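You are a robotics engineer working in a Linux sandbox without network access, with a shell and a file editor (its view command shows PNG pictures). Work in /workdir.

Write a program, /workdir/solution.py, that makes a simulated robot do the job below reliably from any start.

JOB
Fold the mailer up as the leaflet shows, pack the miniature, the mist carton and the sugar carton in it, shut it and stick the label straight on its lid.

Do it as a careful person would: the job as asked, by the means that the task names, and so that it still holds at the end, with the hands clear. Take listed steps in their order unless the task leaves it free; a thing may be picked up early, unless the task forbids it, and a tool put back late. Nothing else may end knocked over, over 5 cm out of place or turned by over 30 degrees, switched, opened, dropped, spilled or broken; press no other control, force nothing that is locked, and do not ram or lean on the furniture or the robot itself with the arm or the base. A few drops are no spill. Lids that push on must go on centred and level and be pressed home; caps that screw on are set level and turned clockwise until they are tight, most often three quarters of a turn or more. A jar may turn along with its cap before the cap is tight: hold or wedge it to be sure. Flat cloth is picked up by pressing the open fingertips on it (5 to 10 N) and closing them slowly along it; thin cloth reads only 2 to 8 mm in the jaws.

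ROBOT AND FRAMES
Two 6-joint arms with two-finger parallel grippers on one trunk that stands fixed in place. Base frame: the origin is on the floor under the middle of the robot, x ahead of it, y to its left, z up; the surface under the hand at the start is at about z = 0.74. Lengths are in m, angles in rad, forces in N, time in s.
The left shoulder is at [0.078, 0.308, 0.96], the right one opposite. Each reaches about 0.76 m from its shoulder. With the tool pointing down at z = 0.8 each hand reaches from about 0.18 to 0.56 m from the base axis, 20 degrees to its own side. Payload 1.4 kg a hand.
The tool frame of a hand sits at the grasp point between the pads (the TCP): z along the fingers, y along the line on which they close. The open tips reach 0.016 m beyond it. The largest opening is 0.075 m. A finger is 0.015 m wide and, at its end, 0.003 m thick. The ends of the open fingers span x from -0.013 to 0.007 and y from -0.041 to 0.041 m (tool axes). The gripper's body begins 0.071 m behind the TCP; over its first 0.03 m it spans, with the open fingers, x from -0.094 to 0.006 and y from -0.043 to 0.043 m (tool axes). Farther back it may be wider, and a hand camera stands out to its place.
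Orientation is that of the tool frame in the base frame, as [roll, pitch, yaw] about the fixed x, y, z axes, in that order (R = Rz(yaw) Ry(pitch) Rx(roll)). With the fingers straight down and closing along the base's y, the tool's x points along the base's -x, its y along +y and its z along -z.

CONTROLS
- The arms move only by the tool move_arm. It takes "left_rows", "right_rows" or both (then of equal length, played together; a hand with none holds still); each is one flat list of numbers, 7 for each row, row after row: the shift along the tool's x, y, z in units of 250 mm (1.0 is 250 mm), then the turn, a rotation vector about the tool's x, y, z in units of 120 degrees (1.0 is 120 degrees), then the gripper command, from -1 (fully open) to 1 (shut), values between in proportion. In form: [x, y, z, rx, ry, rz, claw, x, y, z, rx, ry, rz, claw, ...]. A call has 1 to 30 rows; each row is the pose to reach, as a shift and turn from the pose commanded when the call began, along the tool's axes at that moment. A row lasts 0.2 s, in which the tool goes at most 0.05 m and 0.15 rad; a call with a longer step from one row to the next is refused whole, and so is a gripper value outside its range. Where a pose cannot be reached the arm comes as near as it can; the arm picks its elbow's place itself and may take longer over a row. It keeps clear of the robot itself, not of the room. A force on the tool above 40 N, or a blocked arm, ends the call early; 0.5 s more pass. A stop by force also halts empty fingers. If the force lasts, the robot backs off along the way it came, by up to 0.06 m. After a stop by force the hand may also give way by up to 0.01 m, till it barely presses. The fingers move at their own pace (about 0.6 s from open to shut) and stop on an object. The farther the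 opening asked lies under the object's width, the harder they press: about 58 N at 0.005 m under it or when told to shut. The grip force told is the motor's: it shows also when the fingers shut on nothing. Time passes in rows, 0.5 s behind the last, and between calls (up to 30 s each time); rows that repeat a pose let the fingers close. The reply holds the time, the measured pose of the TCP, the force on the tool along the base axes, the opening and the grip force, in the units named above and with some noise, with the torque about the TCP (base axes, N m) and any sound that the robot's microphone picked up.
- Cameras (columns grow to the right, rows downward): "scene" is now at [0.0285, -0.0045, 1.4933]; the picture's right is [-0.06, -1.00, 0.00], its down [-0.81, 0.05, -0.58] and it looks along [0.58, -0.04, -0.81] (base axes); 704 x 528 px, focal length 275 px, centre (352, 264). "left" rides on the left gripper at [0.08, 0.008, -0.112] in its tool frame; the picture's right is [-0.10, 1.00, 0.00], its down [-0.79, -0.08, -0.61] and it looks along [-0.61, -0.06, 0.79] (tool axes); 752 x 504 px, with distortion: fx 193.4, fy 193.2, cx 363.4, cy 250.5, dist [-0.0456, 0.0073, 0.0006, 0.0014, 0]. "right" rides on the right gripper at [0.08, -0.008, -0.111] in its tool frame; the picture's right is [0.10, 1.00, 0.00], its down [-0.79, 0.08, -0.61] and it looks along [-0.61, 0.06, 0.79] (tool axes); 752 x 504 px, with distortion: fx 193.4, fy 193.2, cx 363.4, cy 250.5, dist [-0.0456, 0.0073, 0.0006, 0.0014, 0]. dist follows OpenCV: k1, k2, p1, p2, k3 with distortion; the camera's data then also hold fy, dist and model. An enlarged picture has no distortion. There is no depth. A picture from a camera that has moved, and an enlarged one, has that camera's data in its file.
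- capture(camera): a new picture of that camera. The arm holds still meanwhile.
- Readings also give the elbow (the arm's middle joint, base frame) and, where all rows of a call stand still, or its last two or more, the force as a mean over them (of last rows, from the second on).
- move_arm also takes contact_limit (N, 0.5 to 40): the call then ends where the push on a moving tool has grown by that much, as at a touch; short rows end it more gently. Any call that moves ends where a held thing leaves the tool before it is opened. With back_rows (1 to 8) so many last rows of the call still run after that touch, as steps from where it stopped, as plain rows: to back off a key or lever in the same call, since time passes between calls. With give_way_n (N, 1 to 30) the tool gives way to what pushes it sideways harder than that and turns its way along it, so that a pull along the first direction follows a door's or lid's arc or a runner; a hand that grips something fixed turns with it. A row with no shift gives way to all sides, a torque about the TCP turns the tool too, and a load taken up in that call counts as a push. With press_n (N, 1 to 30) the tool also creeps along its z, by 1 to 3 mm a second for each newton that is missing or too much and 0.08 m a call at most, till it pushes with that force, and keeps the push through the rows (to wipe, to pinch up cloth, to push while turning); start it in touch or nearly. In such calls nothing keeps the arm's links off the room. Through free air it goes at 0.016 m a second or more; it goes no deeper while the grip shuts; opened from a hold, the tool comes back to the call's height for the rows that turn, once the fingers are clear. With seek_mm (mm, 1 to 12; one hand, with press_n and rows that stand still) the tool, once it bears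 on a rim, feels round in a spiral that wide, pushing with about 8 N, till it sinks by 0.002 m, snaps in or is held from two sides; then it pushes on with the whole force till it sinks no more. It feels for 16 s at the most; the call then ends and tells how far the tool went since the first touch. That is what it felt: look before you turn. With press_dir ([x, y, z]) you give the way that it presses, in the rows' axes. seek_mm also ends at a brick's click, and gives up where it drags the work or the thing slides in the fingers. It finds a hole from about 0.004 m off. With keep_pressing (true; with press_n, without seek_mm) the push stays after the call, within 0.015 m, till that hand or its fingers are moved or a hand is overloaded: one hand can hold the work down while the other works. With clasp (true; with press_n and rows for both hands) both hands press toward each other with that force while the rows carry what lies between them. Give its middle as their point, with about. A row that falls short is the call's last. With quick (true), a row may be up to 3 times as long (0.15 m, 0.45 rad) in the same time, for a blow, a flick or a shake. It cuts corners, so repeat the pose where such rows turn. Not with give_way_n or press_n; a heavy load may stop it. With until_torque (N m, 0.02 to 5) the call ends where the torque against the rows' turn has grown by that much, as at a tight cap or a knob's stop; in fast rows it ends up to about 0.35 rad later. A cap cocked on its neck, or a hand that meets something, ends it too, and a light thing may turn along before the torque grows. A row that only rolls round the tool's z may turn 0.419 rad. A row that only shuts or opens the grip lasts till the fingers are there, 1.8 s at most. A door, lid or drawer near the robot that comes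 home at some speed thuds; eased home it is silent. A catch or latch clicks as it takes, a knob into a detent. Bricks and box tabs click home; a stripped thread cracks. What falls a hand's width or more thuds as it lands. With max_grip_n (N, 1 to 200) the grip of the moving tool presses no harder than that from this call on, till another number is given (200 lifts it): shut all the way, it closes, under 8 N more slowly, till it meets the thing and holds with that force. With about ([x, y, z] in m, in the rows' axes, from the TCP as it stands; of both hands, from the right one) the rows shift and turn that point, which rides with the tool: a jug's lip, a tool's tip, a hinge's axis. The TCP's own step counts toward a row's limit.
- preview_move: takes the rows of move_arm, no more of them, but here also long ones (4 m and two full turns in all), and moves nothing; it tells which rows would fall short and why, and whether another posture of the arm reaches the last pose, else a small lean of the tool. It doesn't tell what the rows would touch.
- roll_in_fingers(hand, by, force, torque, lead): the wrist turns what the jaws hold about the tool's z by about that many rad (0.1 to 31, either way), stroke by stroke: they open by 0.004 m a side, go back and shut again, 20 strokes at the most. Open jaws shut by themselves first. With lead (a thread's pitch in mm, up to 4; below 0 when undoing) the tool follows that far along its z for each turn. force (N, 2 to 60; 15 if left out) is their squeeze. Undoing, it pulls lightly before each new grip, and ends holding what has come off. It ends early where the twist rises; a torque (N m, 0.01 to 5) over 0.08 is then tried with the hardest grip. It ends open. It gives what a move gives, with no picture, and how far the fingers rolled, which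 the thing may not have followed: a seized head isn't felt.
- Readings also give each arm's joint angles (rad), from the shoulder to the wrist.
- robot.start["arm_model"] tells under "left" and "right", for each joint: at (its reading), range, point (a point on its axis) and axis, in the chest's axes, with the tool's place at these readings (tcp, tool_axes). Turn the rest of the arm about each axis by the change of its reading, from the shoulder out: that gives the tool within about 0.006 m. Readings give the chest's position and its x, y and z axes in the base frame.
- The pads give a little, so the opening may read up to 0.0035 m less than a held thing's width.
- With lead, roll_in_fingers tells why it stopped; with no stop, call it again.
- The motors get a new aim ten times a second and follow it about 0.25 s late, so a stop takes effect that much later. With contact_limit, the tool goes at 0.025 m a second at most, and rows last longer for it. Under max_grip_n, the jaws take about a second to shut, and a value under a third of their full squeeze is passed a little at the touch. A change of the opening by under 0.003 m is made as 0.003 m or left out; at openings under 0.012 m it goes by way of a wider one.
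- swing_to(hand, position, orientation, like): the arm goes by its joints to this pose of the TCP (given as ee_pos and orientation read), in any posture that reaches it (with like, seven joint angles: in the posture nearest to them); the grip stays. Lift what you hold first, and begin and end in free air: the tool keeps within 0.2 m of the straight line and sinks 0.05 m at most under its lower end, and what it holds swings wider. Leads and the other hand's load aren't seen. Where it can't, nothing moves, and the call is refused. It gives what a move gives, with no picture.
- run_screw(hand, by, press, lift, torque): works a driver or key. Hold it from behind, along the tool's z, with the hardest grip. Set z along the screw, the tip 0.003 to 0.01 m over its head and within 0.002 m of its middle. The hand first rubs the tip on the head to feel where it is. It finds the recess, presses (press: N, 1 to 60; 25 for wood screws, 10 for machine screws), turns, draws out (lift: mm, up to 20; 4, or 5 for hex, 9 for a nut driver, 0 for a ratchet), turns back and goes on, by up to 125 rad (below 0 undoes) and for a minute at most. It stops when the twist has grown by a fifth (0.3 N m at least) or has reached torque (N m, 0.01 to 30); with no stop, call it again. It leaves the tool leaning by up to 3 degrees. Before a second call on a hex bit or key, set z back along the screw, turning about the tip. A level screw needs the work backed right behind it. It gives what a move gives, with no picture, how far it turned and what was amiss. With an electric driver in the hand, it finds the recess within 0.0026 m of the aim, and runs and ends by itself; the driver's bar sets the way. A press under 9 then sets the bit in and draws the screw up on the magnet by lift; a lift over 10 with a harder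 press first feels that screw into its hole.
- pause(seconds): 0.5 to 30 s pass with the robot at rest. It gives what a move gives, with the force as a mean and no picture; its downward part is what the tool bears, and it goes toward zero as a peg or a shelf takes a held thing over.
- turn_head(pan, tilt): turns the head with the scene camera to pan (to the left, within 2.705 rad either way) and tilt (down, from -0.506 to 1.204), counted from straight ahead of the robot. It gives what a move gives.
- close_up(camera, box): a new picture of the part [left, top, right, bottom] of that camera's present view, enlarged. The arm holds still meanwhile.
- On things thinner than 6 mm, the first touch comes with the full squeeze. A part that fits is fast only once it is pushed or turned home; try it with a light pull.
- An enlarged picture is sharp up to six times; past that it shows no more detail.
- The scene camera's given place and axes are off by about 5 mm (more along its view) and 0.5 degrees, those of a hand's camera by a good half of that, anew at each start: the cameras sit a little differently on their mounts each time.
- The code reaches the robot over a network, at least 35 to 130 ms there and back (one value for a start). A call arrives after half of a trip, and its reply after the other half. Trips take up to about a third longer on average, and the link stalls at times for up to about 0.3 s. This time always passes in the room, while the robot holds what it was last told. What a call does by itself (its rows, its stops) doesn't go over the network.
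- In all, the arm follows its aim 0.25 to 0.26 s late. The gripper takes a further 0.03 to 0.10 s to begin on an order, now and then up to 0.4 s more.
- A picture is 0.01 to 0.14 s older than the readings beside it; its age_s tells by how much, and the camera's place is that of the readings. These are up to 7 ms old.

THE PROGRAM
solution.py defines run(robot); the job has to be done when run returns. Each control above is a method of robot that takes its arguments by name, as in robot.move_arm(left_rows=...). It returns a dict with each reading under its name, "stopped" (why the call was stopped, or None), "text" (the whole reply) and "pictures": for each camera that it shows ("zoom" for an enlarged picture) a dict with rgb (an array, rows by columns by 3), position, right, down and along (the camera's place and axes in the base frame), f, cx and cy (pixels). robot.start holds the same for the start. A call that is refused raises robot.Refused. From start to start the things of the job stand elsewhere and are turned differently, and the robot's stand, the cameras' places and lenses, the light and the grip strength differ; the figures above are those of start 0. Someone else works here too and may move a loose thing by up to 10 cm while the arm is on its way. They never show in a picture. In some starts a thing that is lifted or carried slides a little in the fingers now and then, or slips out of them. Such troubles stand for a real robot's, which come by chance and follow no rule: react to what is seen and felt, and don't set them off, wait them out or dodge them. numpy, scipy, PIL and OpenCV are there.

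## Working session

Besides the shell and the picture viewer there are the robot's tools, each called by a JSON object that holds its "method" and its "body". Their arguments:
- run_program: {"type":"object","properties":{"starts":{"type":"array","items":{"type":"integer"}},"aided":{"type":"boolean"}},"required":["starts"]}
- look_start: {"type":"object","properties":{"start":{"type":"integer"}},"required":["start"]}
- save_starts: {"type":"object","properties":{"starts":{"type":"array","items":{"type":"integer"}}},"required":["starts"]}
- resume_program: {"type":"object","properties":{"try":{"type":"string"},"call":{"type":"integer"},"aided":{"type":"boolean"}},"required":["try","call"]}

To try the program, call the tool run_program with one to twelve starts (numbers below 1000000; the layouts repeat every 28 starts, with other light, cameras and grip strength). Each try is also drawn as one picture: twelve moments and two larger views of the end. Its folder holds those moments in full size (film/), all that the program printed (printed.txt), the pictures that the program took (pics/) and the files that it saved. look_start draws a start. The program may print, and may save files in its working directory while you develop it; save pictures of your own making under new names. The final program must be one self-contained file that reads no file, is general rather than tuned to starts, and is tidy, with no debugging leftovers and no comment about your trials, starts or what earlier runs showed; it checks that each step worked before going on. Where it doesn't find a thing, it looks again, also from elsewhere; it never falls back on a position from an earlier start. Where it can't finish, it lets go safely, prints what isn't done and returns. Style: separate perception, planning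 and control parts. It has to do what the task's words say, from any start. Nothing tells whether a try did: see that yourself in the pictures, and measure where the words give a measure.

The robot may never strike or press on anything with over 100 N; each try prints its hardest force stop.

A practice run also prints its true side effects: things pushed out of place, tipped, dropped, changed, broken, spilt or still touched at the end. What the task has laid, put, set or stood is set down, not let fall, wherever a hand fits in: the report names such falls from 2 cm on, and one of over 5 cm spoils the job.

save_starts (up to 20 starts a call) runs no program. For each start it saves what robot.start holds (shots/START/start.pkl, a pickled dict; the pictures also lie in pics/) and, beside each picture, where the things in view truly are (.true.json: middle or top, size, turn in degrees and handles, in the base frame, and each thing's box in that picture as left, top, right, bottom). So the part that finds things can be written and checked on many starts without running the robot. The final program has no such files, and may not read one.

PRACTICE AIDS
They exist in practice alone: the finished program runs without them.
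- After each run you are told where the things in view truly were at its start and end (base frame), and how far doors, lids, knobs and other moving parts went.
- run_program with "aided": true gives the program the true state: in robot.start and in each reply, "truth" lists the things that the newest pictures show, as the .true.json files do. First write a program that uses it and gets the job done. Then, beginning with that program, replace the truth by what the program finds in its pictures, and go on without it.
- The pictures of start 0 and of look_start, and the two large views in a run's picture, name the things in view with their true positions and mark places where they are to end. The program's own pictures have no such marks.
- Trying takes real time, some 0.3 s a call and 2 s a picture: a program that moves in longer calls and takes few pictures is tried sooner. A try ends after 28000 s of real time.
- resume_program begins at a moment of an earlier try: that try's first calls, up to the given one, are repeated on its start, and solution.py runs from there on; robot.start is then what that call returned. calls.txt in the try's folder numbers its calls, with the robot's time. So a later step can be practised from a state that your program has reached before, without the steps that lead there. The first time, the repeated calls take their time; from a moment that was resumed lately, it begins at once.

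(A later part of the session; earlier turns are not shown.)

```bash
cd /workdir; cat src/40_fold.py
```

```text
# ----------------------------------------------------------------------------------------------
# Control: the motions of folding
# ----------------------------------------------------------------------------------------------

def lift_edge(hand, panel, top):
    """Raise a flat panel by the friction of a fingertip on its edge."""
    hand.reach(panel.at(0, -0.5, press=0, clear=6, up=25))
    hand.go(panel.at(0, -0.5, press=0, clear=6, up=8), speed=0.06)
    hand.settle()
    hand.go(panel.at(0, -0.5, press=0, clear=6), speed=0.03)
    hand.go(*(panel.at(0, -0.5, squeeze, 0) for squeeze in (0, 1, 5)), speed=0.02)
    hand.job.note('edge', hand)
    hand.go(*(panel.at(angle, -0.5, 5) for angle in steps(0, top, 3)), speed=0.03)
    hand.job.note('lifted', hand)


def fold_back_ear(hand, holder):
    holder.press(fingertip((35, 0), (20, 0)), 20)
    lift_edge(hand, BACK_EAR, 36)
    hand.go(*(BACK_EAR.at(a, np.interp(a, (36, 80), (0, 12)), np.interp(a, (36, 80), (5, 0))) for a in steps(36, 90, 5)), speed=0.04)
    hand.go(*(BACK_EAR.at(a, 12) for a in steps(90, 168, 8)), speed=0.05)
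    hand.job.note('168', hand)
    hand.wait(3)
    hand.go(*(BACK_EAR.at(a, 12, press=0) for a in steps(168, 70, 12)), speed=0.08)
    hand.go(hand.aim.shifted(mm(8, 0, 30)))
    hand.park()
    holder.lift_off()


def fold_front_wall(hand, holder):
    """The wall is first raised a little by its ear, so that a finger gets behind it."""
    holder.press(fingertip((45, 20), (22, 0)), 20)
    lift_edge(hand, FRONT_EAR, 42)
    hand.go(FRONT_EAR.at(42, 0, press=0), FRONT_EAR.at(27, 0, press=0), FRONT_EAR.at(17, 0, press=0, clear=15), speed=0.04)
    hand.job.note('ear set', hand)
    hand.go(under_front_ear(150, 50), under_front_ear(150, 8))
    hand.go(under_front_ear(142, 2), under_front_ear(120, 2), speed=0.04)
    hand.job.note('under', hand)
    clamp = pose(on('front earR', (108, -80, 1.5), **{'front earR': 35}), (55, 0))
    hand.go(clamp.opened(12), clamp, clamp, speed=0.05)
    hand.go(*(clamp.carried(turning('front', 0, a)) for a in steps(0, 33, 6)), speed=0.05)
    hand.job.note('33', hand)
    hand.wait(3)
    loose = clamp.carried(turning('front', 0, 15)).opened(30)
    hand.go(clamp.carried(turning('front', 0, 15)), loose, loose.shifted(mm(45, 0, 35)), speed=0.08)
    hand.job.note('wall set', hand)
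    hand.go(FRONT_WALL.at(14, 10, press=0, clear=18, up=60), FRONT_WALL.at(14, 10, press=0, clear=18))
    hand.settle()
    hand.go(FRONT_WALL.at(14, 10, press=0), FRONT_WALL.at(14, 10, 3), speed=0.04)
    hand.go(*(FRONT_WALL.at(a, np.interp(a, (14, 60), (10, 14)), np.interp(a, (14, 60), (3, 0)), np.interp(a, (125, 155), (1, 5)))
              for a in steps(14, 155, 6)), speed=0.05)
    hand.job.note('155', hand)
    hand.wait(8)
    hand.go(FRONT_WALL.at(145, 14), *(FRONT_WALL.at(a, 14, press=0) for a in steps(145, 70, 12)), speed=0.08)
    hand.go(hand.aim.shifted(mm(0, -15, 45)))
    hand.park()
    holder.lift_off()


def fold_front_ear(hand, holder):
    holder.press(fingertip((140, 0), (5, 0)), 15)
    hand.reach(on_front_ear(0, 44, 55, 85))
    hand.go(on_front_ear(0, 44, 0, 85))
    hand.go(on_front_ear(0, 10, 0, 87), on_front_ear(20), speed=0.06)
    hand.go(*(on_front_ear(a) for a in steps(20, 162, 10)), speed=0.1)
    hand.job.note('162', hand)
    hand.wait(8)
    hand.go(*(on_front_ear(a) for a in steps(162, 90, 15)), on_front_ear(90, 25), on_front_ear(90, 25, 55))
    hand.park()
    holder.lift_off()


def raise_back_wall(hand, holder):
    """Turn the wall up by its ear, in strokes; the hand ends holding it there and pressing the mailer down."""
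    holder.hover(on_front_wall(90, 44, y=-50))
    holder.go(on_front_wall(width=44, y=-50))
    holder.go(on_front_wall(width=10), on_front_wall(), on_front_wall(), on_front_wall(down=12), speed=0.05)
    hand.job.observe(front=90)
    hand.reach(on_back_ear(0, 0, 30, 40))
    hand.go(on_back_ear(0, 0, 30))
    wall = 0
    for turn in (60, 58, None):
        hand.go(on_back_ear(wall, 0, 12), on_back_ear(wall, 0), on_back_ear(wall, 0), speed=0.05)
        hand.go(*(on_back_ear(wall + a, a) for a in steps(0, turn or 94 - wall, 6)), speed=0.08)
        hand.job.note('turned', hand)
        if turn:
            hand.wait(4)
            rest = 0.6 * (wall + turn - 11)
            hand.go(*(on_back_ear(wall + a, a) for a in steps(turn, rest - wall, 8)), on_back_ear(rest, rest - wall, 14), on_back_ear(rest, 0, 14))
            wall = rest
            hand.job.note(f'rest {rest}', hand)
    hand.go(hand.aim.pushing(-20 * UP), speed=0.04)
    holder.go(on_front_wall(), on_front_wall(width=40), speed=0.06)
    holder.go(on_front_wall(90, 40))


def bend_lid_back(hand):
    hand.reach(against_lid(0, 30))
    hand.go(against_lid(0, 4), *(against_lid(a) for a in steps(0, -50, 8)), speed=0.08)
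    hand.job.note('lid back', hand)
    hand.wait(3)
    hand.go(*(against_lid(a, 5) for a in steps(-50, -10, 10)), against_lid(0, 25))


def get_under_side(hand, holder, lift):
    """The holder tips the mailer up while the fingers go under the side's flat strip."""
    held = holder.aim
    hand.reach(under_side(255, 50))
    holder.go(held.eased, held.eased.shifted(lift / 1000 * UP), speed=0.06)
    hand.job.note('raised', holder)
    hand.go(under_side(255, 8))
    hand.go(under_side(215, 8), under_side(212, 30), speed=0.05)
    holder.go(held.eased, held, speed=0.06)


def roll_side(hand):
    """Raise the outer wall, roll the inner one over the ears and press it down till its tab clicks."""
    hand.go(*(behind_side(a) for a in steps(15, 90, 8)), speed=0.08)
    hand.job.note('90', hand)
    hand.go(*(over_side(a) for a in steps(0, 90, 15)), speed=0.05)
    clicks = hand.clicks
    hand.go(*(over_side(a) for a in (105, 120, 135, 150, 160, 170)), speed=0.05)
    hand.job.note(170, hand)
    for width in (7.2, 6.2, 7.8, 5):
        hand.go(astride_side(18, 25), astride_side(18, 38), astride_side(width, 38), astride_side(width, 38), speed=0.04)
        for jaws, z, force in ((width, 30, 12), (width, 20, 21), (12, 20, 21)):
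            if hand.clicks == clicks:
                hand.go(astride_side(jaws, z, -force * UP), speed=0.04)
                hand.job.note(force, hand)
        hand.go(astride_side(1000 * hand.aim.width, 25), speed=0.06)
        if hand.clicks > clicks:
            return
    raise Trouble('a side wall does not click home')


def leave_side(hand):
    hand.go(astride_side(20, 36, y=-10), speed=0.06)
    hand.go(astride_side(20, 90, y=-25))
    hand.park()


def fold_first_side(hand, holder):
    raise_back_wall(holder, hand)
    hand.job.observe(back=90)
    bend_lid_back(hand)
    hand.job.observe(lid=-25)
    get_under_side(hand, holder, 42)
    hand.job.observe(outerL=15)
    roll_side(hand)
    loose = holder.aim.eased.opened(16)
    holder.go(holder.aim.eased, loose, speed=0.05)
    holder.go(loose.shifted(mm(0, -40, 60)))
    hand.job.box = hand.job.box.folded(outerL=90, topL=90, innerL=90)
    holder.park()
    leave_side(hand)


def fold_second_side(hand, holder):
    holder.hover(astride_side(24, 90, y=-25))
    holder.go(astride_side(24, 36, y=-15))
    holder.go(astride_side(0, 36, y=-15), astride_side(0, 36, y=-15), astride_side(0, 36, -10 * UP, y=-15), speed=0.05, max_grip_n=200)
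    get_under_side(hand, holder, 35)
    hand.job.observe(outerR=15)
    roll_side(hand)
    hand.job.box = hand.job.box.folded(outerR=90, topR=90, innerR=90)
    leave_side(hand)
    holder.go(holder.aim.eased, speed=0.06)
    leave_side(holder)


def grip_box(hand):
    hand.hover(on_box_front(30, 45))
    hand.go(on_box_front(30))
    hand.go(on_box_front(10), on_box_front(), on_box_front(), on_box_front(down=10), speed=0.06, max_grip_n=200)
    hand.job.observe()


def release_box(hand):
    hand.go(on_box_front(), on_box_front(24), speed=0.06)
    hand.go(on_box_front(24, 45))


def fold_wing(hand, holder):
    grip_box(holder)
    lid = hand.job.box.angles['lid']
    start = behind_wing(0, lid, 12, 0)
    hand.reach(start.shifted(mm(45, 0, 40)))
    hand.go(start)
    hand.go(*(behind_wing(a, np.interp(a, (0, 45), (lid, -8))) for a in steps(0, 172, 10)), speed=0.07)
    hand.job.note(172, hand)
    hand.wait(4)
    hand.go(*(behind_wing(a, -12, 4, 0) for a in steps(172, 80, 15)), speed=0.08)
    hand.go(hand.aim.shifted(mm(50, 0, 20)))
    hand.job.observe(**{'wing' + hand.name[0].upper(): 100})
    hand.park()
    release_box(holder)


def fold_flap(hand, holder):
    grip_box(holder)
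    lid = hand.job.box.angles['lid']
    hand.reach(on_flap(0, lid, 60, 60, -lid))
    hand.go(on_flap(0, lid, 60, 0, -lid))
    hand.go(on_flap(10, -10, 30), on_flap(10, -10), on_flap(10, -10), speed=0.06)
    hand.go(*(on_flap(a, np.interp(a, (10, 100), (-10, -28))) for a in steps(10, 100, 8)), speed=0.08)
    hand.job.note('folded', hand)
    hand.wait(4)
    hand.go(*(on_flap(a, -22) for a in steps(100, 58, 10)), on_flap(58, -22, 40), on_flap(58, -22, 40, 60))
    hand.job.observe(flap=55)
    hand.park()
    release_box(holder)


def shut_lid(hand, holder):
    """Pinch the flap in while the lid comes down, so that it goes behind the front wall; then press the lid home."""
    holder.hover(on_side_top(86, 30))
    holder.go(on_side_top(86, 6), speed=0.06)
    holder.settle()
    holder.go(on_side_top(86, 0, 3), on_side_top(86, 0, 13), speed=0.04)
    hand.job.observe()
    start = over_flap(55, -20, 10).opened(72)
    hand.reach(start.shifted(mm(30, 0, 40)))
    hand.go(start)
    hand.go(*(over_flap(flap, lid) for lid, flap in ((-20, 55), (-10, 66), (0, 80), (12, 95), (24, 107), (34, 114), (42, 117))), speed=0.06)
    hand.job.note('pinched', hand)
    hand.follow([on_lid(lid, lean, 43, 5, 3.5) for lid, lean in ((46, 10), (51, 15), (56, 19), (61, 22))], 4)
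    hand.job.note('61', hand)
    hand.follow([on_lid(63, 12, 58, 6), on_lid(68, 12, 64, 6)], 4)
    hand.job.note('68', hand)
    holder.go(on_side_top(86), on_side_top(116, 30), speed=0.06)
    hand.follow([on_lid(lid, 12, 68, 7) for lid in (76, 83, 90)], 5)
    hand.go(on_lid(90, 12, 68, 12), on_lid(90, 12, 68, 20), speed=0.04)
    hand.job.note('home', hand)
    hand.lift_off()
    hand.job.box = hand.job.box.folded(lid=90, flap=90, wingL=90, wingR=90)


def slide(job, target):
    """Drag the mailer to another place with both hands pressing on it."""
    for _ in range(7):
        here = job.box.frame
        if np.linalg.norm(here.p - target.p) < 0.009 and abs(wrap(here.yaw - target.yaw)) < 4:
            return
        path = slide_path(job.box, target, job.table)
        grip, count = slide_grip({hand: job.obstacles(hand) for hand in HANDS}, touches(job.box), path)
        for hand in job.hands:
            hand.hover(grip[hand.name].of(hand.name).shifted(0.02 * UP))
        if np.linalg.norm(job.box.frame.p - here.p) < 0.008:
            plans = {}
            for hand, touch in grip.items():
                aims = [touch.carried(path[k]) for k in range(count)]
                drags = [1.5 * (b.tips - a.tips) / max(np.linalg.norm(b.tips - a.tips), 0.003) for a, b in zip(aims, aims[1:])]
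                plans[hand] = [aims[0].shifted(0.006 * UP), aims[0], aims[0].pushing(-5 * UP)]
                plans[hand] += [aim.pushing(drag - 5 * UP) for aim, drag in zip(aims[1:], drags)] + [aims[-1].pushing(-4 * UP)]
            job.rig.move(0.04, **{hand: plan[:3] for hand, plan in plans.items()})
            job.rig.move(0.1, **{hand: plan[3:] for hand, plan in plans.items()})
            job.box = Mailer(path[count - 1], job.box.angles)
            job.rig.move(0.06, **{hand: [plan[-1].eased, plan[-1].eased.shifted(0.025 * UP)] for hand, plan in plans.items()})
        job.stand_back()
        job.note(f'slid {count}/{len(path.p)}')
        job.observe()
    raise Trouble('the mailer cannot be brought to its place')
```

```bash
cd /workdir; cat src/30_rig.py src/32_hand.py
```

```text
# ----------------------------------------------------------------------------------------------
# Control
# ----------------------------------------------------------------------------------------------

FRICTION = vec(.0045, .012, .0095, .007, .0075, .006)   # how far each joint stays behind its command, rad
BACKLASH = vec(.003, .0007, .0007, .0009, .0026, .002)


class Arm:
    """One arm's state: what it was told, and what that takes to overcome friction."""

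    def __init__(self, hand, reply):
        self.hand, self.model = hand, ArmModel(hand)
        self.read(reply)
        self.lash = np.zeros(6)
        self.restart(Aim(self.reading, self.width))

    def read(self, reply):
        angles = reply[self.hand + '_orientation']
        self.reading = Frame(reply[self.hand + '_ee_pos'], Rotation.from_euler('xyz', angles).as_matrix())
        self.q = inverse(self.hand, self.reading)[0]
        self.width = reply[self.hand + '_gripper_width']
        self.force = vec(*reply[self.hand + '_contact_force'])

    def restart(self, command):
        self.command, self.goal, self.lead = command, self.q, np.zeros(6)
        self.aim = Aim(self.tool, command.width)

    @property
    def true_q(self):
        return self.q - self.lash

    @property
    def tool(self):
        return self.model.tool(self.true_q)

    @property
    def load(self):
        """The force that the fingertips put on what they touch, from how far the joints are bent."""
        bent = (inverse(self.hand, self.command.frame)[0] - self.q) / FRICTION
        return np.linalg.lstsq(levers(self.hand, self.q) / (STIFFNESS * FRICTION)[:, None], bent, rcond=None)[0]

    @property
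    def lag(self):
        """How far the fingertips are from their aim."""
        return self.aim.tips - self.tool(vec(0, 0, TIP))

    @property
    def lacking(self):
        """The further push that would bring the fingertips to their aim."""
        arms = levers(self.hand, self.q)
        return np.linalg.solve(arms.T @ (arms / STIFFNESS[:, None]), self.lag)

    @property
    def parts(self):
        return self.model.parts(self.true_q, self.width)

    def refit(self, sights):
        fit_arm(self.model, sights)
        self.aim = Aim(self.model.tool(self.goal), self.aim.width)

    def advance(self, aim):
        """Carry the plan on to an aim; gives what the motors have to be told for it."""
        goal, _ = self.model.solve(aim.frame)
        joints = chain(self.hand, goal)[1]
        friction = FRICTION + vec(0, 0.019, 0, 0, 0, 0) * (np.linalg.norm(joints[4] - joints[0]) - 0.35)
        limit = np.maximum(friction, np.abs(self.lead) - np.abs(goal - self.goal))
        self.lead = np.clip(self.lead + 3 * (goal - self.goal), -limit, limit)
        self.lash = np.clip(self.lash + (goal - self.goal), -BACKLASH, BACKLASH)
        self.goal, self.aim = goal, aim
        give = levers(self.hand, goal) @ aim.push / STIFFNESS
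        return Aim(forward(self.hand, np.clip(goal + self.lead + self.lash + give, Q_LO + 0.01, Q_HI - 0.01)), aim.width)

    def rows(self, commands):
        """move_arm's rows for these commands."""
        rows, origin = [], self.command.frame.inverse()
        for command in commands:
            step = origin @ command.frame
            rows += [*(step.p / 0.25), *(logv(step.R) / np.radians(120)), np.clip(1 - 2 * command.width / OPEN, -1, 1)]
        self.command = commands[-1]
        return [float(v) for v in rows]


def cut(here, plans, shift, turn, jaw):
    """Cut the hands' lists of aims into steps of limited size; the k-th aims of both are reached together."""
    paths = {hand: [] for hand in plans}
    for k in range(max(map(len, plans.values()))):
        there = {hand: plan[k] if k < len(plan) and plan[k] else here[hand] for hand, plan in plans.items()}
        count = 1
        for hand in plans:
            step = here[hand].frame.inverse() @ there[hand].frame
            count = max(count, np.linalg.norm(step.p) / shift, np.linalg.norm(logv(step.R)) / turn,
                        abs(there[hand].width - here[hand].width) / jaw,
                        np.linalg.norm(there[hand].push - here[hand].push) / 2.5)
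        count = int(np.ceil(count - 1e-6))
        for hand in plans:
            paths[hand] += [here[hand].toward(there[hand], (i + 1) / count) for i in range(count)]
        here = there
    return paths


class Rig:
    """The robot, moved and read in the table's frame."""

    def __init__(self, robot):
        self.robot, self.reply = robot, robot.start
        self.arms = {hand: Arm(hand, robot.start) for hand in HANDS}
        self.eye_error = Frame()
        self.overview = None
        self.clicks = 0

    def take(self, reply):
        self.reply = reply
        self.clicks += 'click' in reply['text'].partition('heard')[2]
        for arm in self.arms.values():
            arm.read(reply)

    def move(self, speed=0.12, options=None, **plans):
        """Take the hands through their lists of aims. A stop drops both hands' pushes, which are taken up again."""
        for _ in range(8):
            paths = cut({hand: self.arms[hand].aim for hand in plans}, plans, 0.2 * speed, min(0.12, 0.04 + 0.6 * speed), 0.026)
            for hand, path in paths.items():
                rooms = [self.arms[hand].model.solve(aim.frame)[1] for aim in path]
                if min(rooms) < 0:
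                    raise Trouble(f'the {hand} hand cannot reach {np.round(path[np.argmin(rooms)].frame.p, 3)}')
            pressing = {hand: [arm.aim] for hand, arm in self.arms.items() if hand not in plans and arm.aim.push.any()}
            plans = self.play(paths, options or {})
            if not plans:
                return
            if 'left the tool' not in self.reply['stopped']:
                break
            if pressing:
                self.move(0.06, **pressing)
        raise Trouble(f"a move was stopped ({self.reply['stopped']})")

    def play(self, paths, options):
        """Send the rows for these paths; gives what a stop has left of them."""
        commands = {hand: [self.arms[hand].advance(aim) for aim in path] for hand, path in paths.items()}
        commands = cut({hand: self.arms[hand].command for hand in paths}, commands, 0.049, 0.148, OPEN)
        count = len(next(iter(commands.values())))
        for first in range(0, count, 30):
            told = {hand: self.arms[hand].command for hand in paths}
            rows = {hand + '_rows': self.arms[hand].rows(part[first:first + 30]) for hand, part in commands.items()}
            verdict = self.robot.preview_move(**rows)['text']
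            if 'fall short' in verdict:
                for hand in paths:
                    self.arms[hand].restart(told[hand])
                raise Trouble(verdict)
            self.take(self.robot.move_arm(**rows, **options))
            if self.reply['stopped']:
                row = re.search(r'row (\d+)', self.reply['stopped'])
                done = min(first + (int(row[1]) - 1 if row else 0), count - 1)
                for hand, arm in self.arms.items():
                    arm.restart(Aim(arm.reading, (commands[hand][done] if hand in paths else arm.command).width))
                return {hand: path[done * len(path) // count:] for hand, path in paths.items()}
        return None

    def settle(self, *hands, tolerance=0.0012, tries=2):
        """Take out what friction has left between a free hand and its aim."""
        for _ in range(tries):
            off = [h for h in hands if np.linalg.norm(self.arms[h].tool.p - self.arms[h].aim.frame.p) > tolerance]
            if not off:
                return
            for hand in off:
                arm = self.arms[hand]
                error = arm.goal - arm.true_q
                reverse = (error * arm.lead < 0) & (np.abs(error) > 0.002)
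                arm.lead = np.where(reverse, np.sign(error) * 0.85 * FRICTION, arm.lead + error)
            self.play({hand: [self.arms[hand].aim] for hand in off}, {})

    def look(self, point=None, size=None):
        """A picture from the head camera: all of it, or enlarged to show size (m, top to bottom) round a point."""
        if point is None:
            view = self.overview = View(self.robot.capture(camera='scene')['pictures']['scene'])
        else:
            whole = self.overview
            radius = max(size / 2 * whole.f[0] / ((point - whole.frame.p) @ whole.frame.R[:, 2]), 30) * vec(4 / 3, 1)
            radius = np.minimum(radius, whole.size / 2)
            middle = np.clip(whole.project(point), radius, whole.size - radius)
            box = [int(round(v)) for v in (*(middle - radius), *(middle + radius))]
            view = View(self.robot.close_up(camera='scene', box=box)['pictures']['zoom'])
        view.frame = self.eye_error @ view.frame
        return view

    def hand_view(self, hand):
        """A picture from a hand's camera, and that camera's mount on the tool."""
        arm = self.arms[hand]
        view = View(self.robot.capture(camera=hand)['pictures'][hand])
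        mount = arm.reading.inverse() @ view.frame
        view.frame = arm.model.camera(arm.true_q, mount)
        return view, mount


class Hand:
    """One hand at work. It takes the right hand's poses in the mailer's frame, or its own in a given frame."""

    def __init__(self, job, name, frame=None):
        self.job, self.name, self.frame, self.rig, self.arm = job, name, frame, job.rig, job.rig.arms[name]

    def within(self, frame):
        return Hand(self.job, self.name, frame)

    def placed(self, aim):
        return aim.carried(self.frame) if self.frame else aim.of(self.name).carried(self.job.box.frame)

    @property
    def aim(self):
        if self.frame:
            return self.arm.aim.carried(self.frame.inverse())
        return self.arm.aim.carried(self.job.box.frame.inverse()).of(self.name)

    @property
    def clicks(self):
        return self.rig.clicks

    def go(self, *aims, speed=0.12, **options):
        self.rig.move(speed, options, **{self.name: [self.placed(aim) for aim in aims]})

    def reach(self, aim):
        """Go to an aim in free air by a way that touches nothing."""
        self.rig.move(0.2, **{self.name: self.job.obstacles(self.name).route(self.arm.aim.eased, self.placed(aim))})

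    def follow(self, aims, most, speed=0.05):
        """Go from aim to aim against what resists, adding the push (up to most, N) that the last one lacked."""
        extra = np.zeros(3)
        for aim in map(self.placed, aims):
            self.rig.move(speed, **{self.name: [aim.pushing(aim.push + extra)]})
            extra = extra + 0.8 * self.arm.lacking
            extra *= min(1., most / max(np.linalg.norm(extra), 1e-6))

    def settle(self):
        self.rig.settle(self.name)

    def wait(self, seconds):
        self.rig.take(self.rig.robot.pause(seconds=seconds))

    def park(self):
        if np.linalg.norm(self.arm.aim.tips - parked(self.name).tips) > 0.02:
            self.within(Frame()).reach(parked(self.name))

    def hover(self, aim):
        """Reach an aim just short of the mailer, and make sure that it is still there."""
        for _ in range(3):
            self.reach(aim)
            self.job.observe()
            if np.linalg.norm(self.aim.tips - aim.tips) < 0.008:
                return
        raise Trouble('the mailer does not stay in its place')

    def press(self, touch, force):
        """Hold the mailer down."""
        self.hover(touch.shifted(0.02 * UP))
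        self.go(touch.shifted(0.008 * UP), touch, touch.pushing(-force * UP), speed=0.04)

    def lift_off(self):
        self.go(self.aim.eased, self.aim.eased.shifted(0.02 * UP), speed=0.06)


class StandIn(Hand):
    """Notes the aims that a motion asks of a hand instead of taking them."""

    def __init__(self, job, name):
        self.job, self.name, self.aims = job, name, []

    @property
    def aim(self):
        return self.aims[-1]

    @property
    def clicks(self):
        return len(self.aims)

    def go(self, *aims, **options):
        self.aims += aims

    def follow(self, aims, most, speed=None):
        self.aims += aims

    def idle(self, *arguments):
        """Nothing to note."""

    reach = hover = go
    settle = wait = park = idle


class Rehearsal:
    """Goes through a step's motions without the robot to find the room that they take."""

    def __init__(self, job, step, box):
        self.box, self.skew = box, job.skew
        hands = [StandIn(self, hand) for hand in HANDS]
        step.motions(*hands)
        self.demands = Demands({hand.name: [aim.of(hand.name) for aim in hand.aims] for hand in hands}, box, job.models, job.table)

    def observe(self, **expected):
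        self.box = self.box.folded(**expected)
    def note(self, *a, **k): pass  # DEV
    def keep(self, *a, **k): pass  # DEV
```

```bash
cd /workdir; cat src/20_poses.py src/60_job.py
```

```text
# ----------------------------------------------------------------------------------------------
# Planning: poses. All are written for the right hand in the mailer's frame (mm, degrees); the
# left hand takes their mirror image.
# ----------------------------------------------------------------------------------------------

class Aim:
    """A tool frame to be reached, the jaws' opening there and the force to put on what it touches."""

    def __init__(self, frame, width, push=(0, 0, 0)):
        self.frame, self.width, self.push = frame, width, np.array(push, float)

    @property
    def tips(self):
        return self.frame(vec(0, 0, TIP))

    def toward(self, other, s):
        a, b = self.frame, other.frame
        frame = Frame(a.p + s * (b.p - a.p), a.R @ rotv(s * logv(a.R.T @ b.R)))
        return Aim(frame, self.width + s * (other.width - self.width), self.push + s * (other.push - self.push))

    def carried(self, frame):
        return Aim(frame @ self.frame, self.width, frame.R @ self.push)

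    def pushing(self, push):
        return Aim(self.frame, self.width, push)

    def shifted(self, shift):
        return Aim(Frame(self.frame.p + shift, self.frame.R), self.width, self.push)

    def tilted(self, degrees):
        """Turned about the x axis through the fingertips."""
        return self.carried(Frame(self.tips, rx(degrees)) @ Frame(-self.tips)).pushing(self.push)

    @property
    def eased(self):
        return Aim(self.frame, self.width)

    def backed(self, distance):
        """Drawn back along the fingers (mm)."""
        return self.shifted(-distance / 1000 * self.frame.R[:, 2])

    def opened(self, width):
        return Aim(self.frame, width / 1000, self.push)

    def of(self, hand):
        """The same for either hand: the left one takes the mirror image."""
        if hand == 'right':
            return self
        flip = vec(-1, 1, 1)
        return Aim(Frame(flip * self.frame.p, flip[:, None] * self.frame.R * vec(1, -1, 1)), self.width, flip * self.push)


def steps(first, last, step):
    """Values from behind first up to last, about step apart."""
    return np.linspace(first, last, int(np.ceil(abs(last - first) / step)) + 1)[1:]


def pose(at, lean=(0, 0), camera=90, width=0., push=(0, 0, 0), finger=None):
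    """Fingertips at a place, pointing down with a lean (inward, backward).

    camera: where the hand's camera stands, from outward (0) over the front (90) to inward (180).
    finger: if given, the place is that of the fingertip which lies this way."""
    z = unit([-np.tan(np.radians(lean[0])), np.tan(np.radians(lean[1])), -1])
    y = unit(np.cross(z, [cos(camera), -sin(camera), 0]))
    R = np.array([np.cross(y, z), y, z]).T
    aside = 0 if finger is None else np.sign(y @ finger) * (width / 2 + 1.5) / 1000
    return Aim(Frame(mm(*at) - R @ vec(0, aside, TIP), R), width / 1000, push)


def on(panel, point, **angles):
    """Where a point of the flat blank gets to when creases are folded."""
    return Mailer(Frame(), angles).place(panel)(mm(*point)) * 1000


def turning(panel, first, last):
    """What carries a thing along with a wall from one angle to another."""
    return Mailer(Frame(), {panel: last}).place(panel) @ Mailer(Frame(), {panel: first}).place(panel).inverse()


class Sweep:
    """One open finger that takes a flat panel by its edge and swings it over its crease."""

    def __init__(self, crease, way, length, torque, lean, camera, width):
        self.crease, self.way, self.length, self.torque = vec(*crease, 1.5), way, length, torque
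        self.lean, self.camera, self.width = lean, camera, width
        self.tilt = abs(vec(*lean, 0) @ way)

    def at(self, angle, overlap, squeeze=0., press=1., clear=0., up=0.):
        """The fingertip overlaps the edge, squeezes toward the crease (N) and pushes press times what the crease takes."""
        along, across = self.way * cos(angle) + UP * sin(angle), UP * cos(angle) - self.way * sin(angle)
        if angle + self.tilt < 90:
            shaft, face = self.way * sin(self.tilt) + UP * cos(self.tilt), self.way * cos(self.tilt) - UP * sin(self.tilt)
            lever, place = self.length, self.length * along - 1.5 * across - overlap * shaft + 1.5 * face
        else:
            lever, place = self.length - overlap, (self.length - overlap) * along - 3 * across
        push = press * self.torque / lever * across - squeeze * along
        lean = max(self.lean[0], np.interp(angle, (100, 160), (0, 25))), self.lean[1]
        return pose(self.crease + place + clear * self.way + up * UP, lean, self.camera, self.width, push, self.way)


FRONT_EAR = Sweep((90, -76), OUT, 42, 50, (8, 0), 90, 40)
BACK_EAR = Sweep((90, 76), OUT, 42, 50, (8, 0), 90, 40)
FRONT_WALL = Sweep((45, -46.5), -BACK, 66.5, 170, (25, 30), 0, 30)


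def under_front_ear(x=120, z=0.5, width=30):
    return pose((x, -80, z), (55, 0), 90, width, finger=-UP)


def on_front_ear(angle, width=0, up=0, wall=90):
    return pose(on('front earR', (115, -88.5, 1.5), front=wall, **{'front earR': angle}) + up * UP, (0, 0), min(180 - angle, 160), width)


def on_front_wall(z=42, width=0, down=0, y=-46.5):
    return pose((55, y, z), (25, 0), 0, width, -down * UP)


def on_box_front(width=0, up=0, down=0):
    return pose((45 + 0.3 * up, -46.5, 46 + up), (42, 0), 0, width, -down * UP)


def on_back_ear(wall, lean, width=0, up=0, down=0):
    grip = on('back earR', (121, 88.5, 1.5), back=wall, **{'back earR': 90})
    return pose(grip + 13 * vec(0, sin(lean), -cos(lean)) + up * UP, (0, lean), 90, width, -down * UP)


def against_lid(angle, clear=0):
    return pose(on('flap', (10, 245, 6 + clear), back=90, lid=angle), (45, 15 - angle / 3), 20, push=(clear == 0) * vec(0, cos(angle), sin(angle)))


def under_side(x, z):
    return pose((x, 5, z), (50, 0))


def behind_side(angle):
    """The inner fingertip behind the side's flat strip, which stands at that angle."""
    lean = np.interp(angle, (30, 90), (50, 30)), np.interp(angle, (0, 90), (0, 15))
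    return pose(on('outerR', (205, -5, -2), outerR=angle), lean, 90, np.interp(angle, (45, 90), (0, 58)), vec(-sin(angle), 0, cos(angle)), -OUT)


def over_side(angle):
    """The inner fingertip on the inner wall, rolled over by that angle, the other behind the outer wall."""
    place = on('innerR', (212, -5, -1.5), outerR=90, topR=angle / 2, innerR=angle / 2) - np.interp(angle, (105, 160), (0, 8)) * UP
    lean = np.interp(angle, (0, 90, 150), (30, 20, 0)), np.interp(angle, (0, 25), (15, 20))
    width = np.interp(angle, (90, 120, 150, 170), (58, 50, 35, 20))
    return pose(place, lean, 90, width, 1.2 * vec(-cos(angle), 0, -sin(angle)) * (angle < 100) - 1.5 * UP * (angle >= 100), -OUT)


def astride_side(width, z=14, push=(0, 0, 0), y=-5):
    return pose((90, y, z), (0, 20), 90, width, push)


def behind_wing(angle, lid, clear=0., press=1.):
    """The front fingertip on the wing's outer face; from 100 degrees on, the rear one closes in behind the lid."""
    place = on('wingR', (124, 163, -2 - clear), back=90, lid=lid, wingR=angle)
    width = min(70, 42 * sin(angle) + 2 + np.interp(angle, (100, 140, 170), (20, 3, -1.5))) if angle > 90 else 70
    push = press * (angle < 125) * 1.3 * vec(-sin(angle), -cos(angle), 0)
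    return pose(place, (58, 0), 0, width, push, -BACK).tilted(-8)


def on_flap(angle, lid, width=0., clear=0., skew=0.):
    """The jaws round the flap's corner."""
    place = on('flap', (50 + 0.77 * clear, 230 + 0.64 * clear, 1.5), back=90, lid=lid, flap=angle)
    return pose(place, (50, 0), 0, width).tilted(lid + angle + skew)


def on_side_top(x, up=0, down=0):
    return pose((x, -5, 74 + up), (54, 0), 0, 36, -down * UP)


def over_flap(flap, lid, clear=0.):
    """The front fingertip on the flap's outer face, the rear one closing in on the lid."""
    lean = np.interp(lid, (-20, 42), (24, 6))
    front = on('flap', (25, 241, -1.5 - clear), back=90, lid=lid, flap=flap)
    across, outer = vec(0, cos(lean), sin(lean)), vec(0, cos(lid), sin(lid))
    span = (on('lid', (25, 150, -1.5), back=90, lid=lid) - front) @ outer / (across @ outer)
    normal = np.clip((flap - 55) / 40, 0, 1) * 4 * (clear == 0)
    along = (np.clip((lid + 20) / 40, 0, 1) * 150 * (clear == 0) - normal * (38 + 90 * cos(flap))) / (90 * sin(flap))
    push = normal * -vec(0, cos(lid + flap), sin(lid + flap)) + along * vec(0, -sin(lid + flap), cos(lid + flap))
    return pose(front, (12, lean), 0, min(72, span - 3 + np.interp(flap, (85, 114), (12, 0))), push, -BACK)


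def on_lid(lid, lean, width, force, back=0.):
    """The rear fingertip on the lid."""
    place = on('lid', (25, 163, -1), back=90, lid=lid)
    return pose(place, (12, lean), 0, width, back * BACK - force * UP, BACK)


def fingertip(place, lean=(0, 0), camera=90):
    """The shut fingertips on flat card."""
    return pose((*place, 3), lean, camera)


def round_carton(size, lean, width, up=0.):
    """The jaws across a carton, in its frame."""
    return pose((0, 0, max(1000 * size[2] - 10, 6) + up), (lean, 0), 0, width)


def at_label(y, z, tilt, width, skew):
    """The lower fingertip of the right hand, which comes from the label's free end."""
    return pose(vec(0, y, z) + width / 2 * vec(0, cos(tilt), sin(tilt)), (skew, 0), 180, width).tilted(tilt)


def on_shut_lid(x, y, up=0., down=0.):
    return pose((x, y, 70 + up), (35, -15), 0, 0, -down * UP)


def touches(box):
    """Ways in which a hand can press on the mailer to drag it: on flat card, on a side wall or on the shut lid."""
    def ways(spots, cameras, leans):
        return [pose(spot, (lean * cos(camera), lean * sin(camera)), camera) for spot, camera, lean in product(spots, cameras, leans)]

    if box.angles['lid'] > 75:
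        return ways([(72, 0, 70)], (-40, 0, 40), (25, 40))
    on_walls = [on_side_top(86)] + ways([(88, -5, 71)], (-40, 0, 40), (25, 40))
    if box.angles['innerR'] > 60:
        return on_walls
    if box.angles['innerL'] > 60:
        return on_walls + ways([(150, 0, 3), (200, 0, 3)], range(0, 360, 45), (0, 25))
    spots = [(-200, 0), (-130, 0), (0, 0), (130, 0), (200, 0), (0, 170), (0, 235), (-110, 165), (110, 165)]
    return ways([(*spot, 3) for spot in spots], range(0, 360, 45), (0, 25))


# ----------------------------------------------------------------------------------------------
# The job
# ----------------------------------------------------------------------------------------------

class Step:
    """A part of the job: its motions at the mailer, and the crease angles (least, usual, most) that it has to leave."""

    def __init__(self, name, motions, folds):
        self.name, self.motions, self.folds = name, motions, folds
        self.usual = {panel: usual for panel, (_, usual, _) in folds.items()}

    def done(self, job):
        return all(least <= job.box.angles[panel] <= most for panel, (least, _, most) in self.folds.items())

    def do(self, job):
        self.motions(*job.hands)


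class Packing(Step):
    def __init__(self, carton):
        super().__init__('packing the ' + carton, lambda left, right: [lay_in(left, CARTONS[carton], lean, 3) for lean in (0, 38)], {})
        self.carton = carton

    def done(self, job):
        return self.carton in job.packed

    def do(self, job):
        pack(job, self.carton)


class Labelling(Step):
    def done(self, job):
        return job.labelled

    def do(self, job):
        take_label(job)
        self.motions(*job.hands)
        job.labelled = True


def by_right(motions):
    return lambda left, right: motions(right, left)


EAR, SQUARE = (72, 92, 112), (75, 90, 105)
STEPS = [
    Step('the left back ear', fold_back_ear, {'back earL': EAR}),
    Step('the front wall', fold_front_wall, {'front': (70, 86, 105)}),
    Step('the left front ear', fold_front_ear, {'front earL': EAR}),
    Step('the right back ear', by_right(fold_back_ear), {'back earR': EAR}),
    Step('the right front ear', by_right(fold_front_ear), {'front earR': EAR}),
    Step('the back and left walls', fold_first_side,
         {'back': (70, 85, 105), 'lid': (-60, -25, 90), 'outerL': SQUARE, 'topL': (60, 90, 120), 'innerL': (60, 90, 120)}),
    Step('the right wall', by_right(fold_second_side), {'outerR': SQUARE, 'topR': (60, 90, 120), 'innerR': (60, 90, 120)}),
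    *map(Packing, CARTONS),
    Step('the left wing', fold_wing, {'wingL': (85, 100, 125)}),
    Step('the right wing', by_right(fold_wing), {'wingR': (85, 100, 125)}),
    Step('the tuck flap', by_right(fold_flap), {'flap': (38, 55, 110)}),
    Step('shutting the lid', by_right(shut_lid), {'lid': (82, 90, 100), 'flap': (70, 90, 110)}),
    Labelling('the label', by_right(lay_label), {})]

# From where a hand's camera looks at the blank: place (ahead, outward, up), lean to the side, lean ahead, roll.
STATIONS = [((0, 80, 160), 0, 0, 0), ((30, 60, 130), 10, 0, -70), ((40, 130, 120), 40, 10, -20), ((-40, 140, 110), 45, 30, 50),
            ((-40, 30, 130), 5, 30, 0), ((-20, -20, 130), 20, 10, 70), ((20, -30, 130), 0, 5, 100), ((-20, 110, 120), -15, -10, 40),
            ((-50, 90, 110), 0, 0, -80)]


class Job:
    """What is known of the things on the table, and the way through the steps."""

    def __init__(self, robot):
        self.rig = Rig(robot)
        self.hands = [Hand(self, hand) for hand in HANDS]
        self.box = self.table = self.label = self.held = self.tint = None
        self.tilt = self.skew = 0.
        self.cartons, self.packed, self.labelled = {}, [], False

    @property
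    def models(self):
        return {hand: arm.model for hand, arm in self.rig.arms.items()}

    def obstacles(self, hand, without=None, carrying=True):
        points = [self.box.points] + [carton.points for name, carton in self.cartons.items() if name != without]
        other = np.vstack(self.rig.arms[HANDS[hand == 'left']].parts)
        carries = carrying and self.held and (hand == 'left') == (len(self.packed) < len(CARTONS))
        return Obstacles(self.models[hand], self.table, np.vstack(points), other, self.held.points if carries else np.zeros((0, 3)))

    def look(self, point, size):
        view = self.rig.look(point, size)
        view.balance(self.tint)
        return view

    def survey(self):
        """Find the blank, the label, the table and the cartons, and fit the arms to what their cameras see."""
        rig = self.rig
        rig.move(0.2, **{hand: [parked(hand)] for hand in HANDS})
        rig.take(rig.robot.turn_head(pan=0., tilt=1.1))
        blank, score = search_blank(rig.look())
        if score < 0.3:
            raise Trouble('the blank is not in sight')
        view = rig.look(blank(mm(0, 60, 0)), 0.46)
        blank = fit_blank(view, blank)[0]
        rig.eye_error = fit_camera(view, view.frame, blank, (3, 2), spread=(.005, .01))[0] @ view.frame.inverse()
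        self.box = Mailer(blank)
        view = rig.look(vec(0.45, 0, TABLE), 1.05)
        self.tint = table_tint(view)
        view.balance(self.tint)
        self.label = find_label(view)
        if self.label is None:
            raise Trouble('the label is not in sight')
        self.label = find_label(self.look(self.label.p, 0.22)) or self.label
        self.table = find_table(view, blank, feeder_under(self.label))
        for name in CARTONS:
            self.locate(name)
        for hand in self.hands:
            self.calibrate(hand.within(Frame()))
        self.tilt, self.skew = max(product((40, 33, 26), (22, 11, 0)), key=lambda way: min(
            0.5, *(ease(self.models['right'], aim, self.label, None) for aim in label_stroke(*way))))

    def calibrate(self, hand):
        arm, s, blank = hand.arm, SIDE[hand.name], self.box.frame
        middle = vec(np.clip(blank.p[0], 0.35, 0.40), s * np.clip(s * blank.p[1], -0.04, 0.10), TABLE)
        sights = []
        for place, side, ahead, roll in STATIONS:
            aim = Aim(Frame(middle + mm(*place) * [1, s, 1], rx(-s * side) @ ry(-ahead) @ rz(-s * roll) @ DOWN), OPEN)
            if self.obstacles(hand.name).clearance(aim) < 0.02:
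                continue
            hand.reach(aim)
            view, mount = self.rig.hand_view(hand.name)
            edges = sight_blank(view, blank, len(sights) < 2)
            if edges:
                sights.append((arm.true_q, mount, edges))
                arm.refit(sights)
        hand.park()
        self.note(f'calibrated {hand.name} {[round(float(np.median(np.abs(e.misfit(arm.model.camera(q, m))))), 1) for q, m, e in sights]}')
        if len(sights) < 4:
            raise Trouble(f'the {hand.name} camera does not see the blank')

    def locate(self, name):
        """Find a carton on the table: where it was last seen, or else anywhere."""
        def allowed(point):
            return self.table.inside(point) > 0 and self.table.clearance(point) > 0

        last = [self.cartons[name].frame.p] if name in self.cartons else []
        for middle, size in [(p, 0.26) for p in last] + [(vec(0.45, y, TABLE), 0.55) for y in (0.28, 0.4, 0., -0.3)]:
            view = self.look(middle, size)
            carton = find_carton(view, name, allowed)
            if carton and view.shows(view.project(carton.corners)).all():
                self.cartons[name] = carton
                return carton
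        raise Trouble(f'the {name} is not in sight')

    def locate_from_hand(self, name):
        view = self.rig.hand_view('left')[0]
        view.balance(table_tint(view))
        return find_carton(view, name, lambda point: np.linalg.norm(point - self.cartons[name].frame.p) < 0.15)

    def stand_back(self):
        for hand in self.hands:
            hand.park()

    def let_go(self):
        """Take both hands off whatever they press on or hold."""
        for hand in (hand.within(Frame()) for hand in self.hands):
            aim = hand.aim.eased
            loose = aim.opened(min(75., max(1000 * aim.width, 1000 * hand.arm.width + 14)))
            if self.obstacles(hand.name).clearance(loose) < 0.015:
                hand.go(aim, loose, speed=0.06, max_grip_n=200)
                hand.go(*self.obstacles(hand.name).raised(loose, unit(UP - loose.frame.R[:, 2]), 1000 * 0.00005 + loose.tips[2] - TABLE), speed=0.06)
        self.held = None
        self.observe()
        self.stand_back()

    def make_room(self, demands):
        """Bring the mailer to a place that suits the next step, with no carton in the way."""
        places = plan_places(self.box.frame, demands)
        self.note('places ' + ' '.join(f'{p.p[0]*1000:.0f},{p.p[1]*1000:.0f},{p.yaw:.0f}:{d.cost(Frame([p.p],[p.R]))[0]:.1f}' for p, d in zip(places, demands)) if len(demands) == len(STEPS) or np.linalg.norm(places[0].p - self.box.frame.p) > 1e-6 else None)
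        path = slide_path(self.box, places[0], self.table)
        now = np.vstack([*path(Mailer(Frame(), self.box.angles).points[::2]), places[0](demands[0].footprint)])
        later = np.vstack([now, *(place(step.footprint) for place, step in zip(places, demands))])
        for name in sorted(self.cartons, key=lambda name: np.linalg.norm(self.cartons[name].frame.p - shoulder('left'))):
            if self.cartons[name].distance(now).min() < 0.015:
                put_aside(self, name, later)
        slide(self, places[0])

    def work(self):
        shapes = [Mailer(Frame())]
        for step in STEPS:
            shapes.append(shapes[-1].folded(**step.usual))
        demands = [Rehearsal(self, step, shape).demands for step, shape in zip(STEPS, shapes)]
        for k, step in enumerate(STEPS):
            if k < self.first: continue  # DEV
            for _ in range(self.tries):
                self.begin(k)  # DEV
                try:
                    self.make_room(demands[k:])
                    step.do(self)
                    self.box = self.box.folded(**step.usual)
                    self.stand_back()
                    self.observe()
                except Trouble as trouble:
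                    print(f'{step.name}: {trouble}')
                    self.let_go()
                self.end(k)  # DEV
                if step.done(self):
                    break
            else:
                raise Trouble(f'{step.name} is not done')
```

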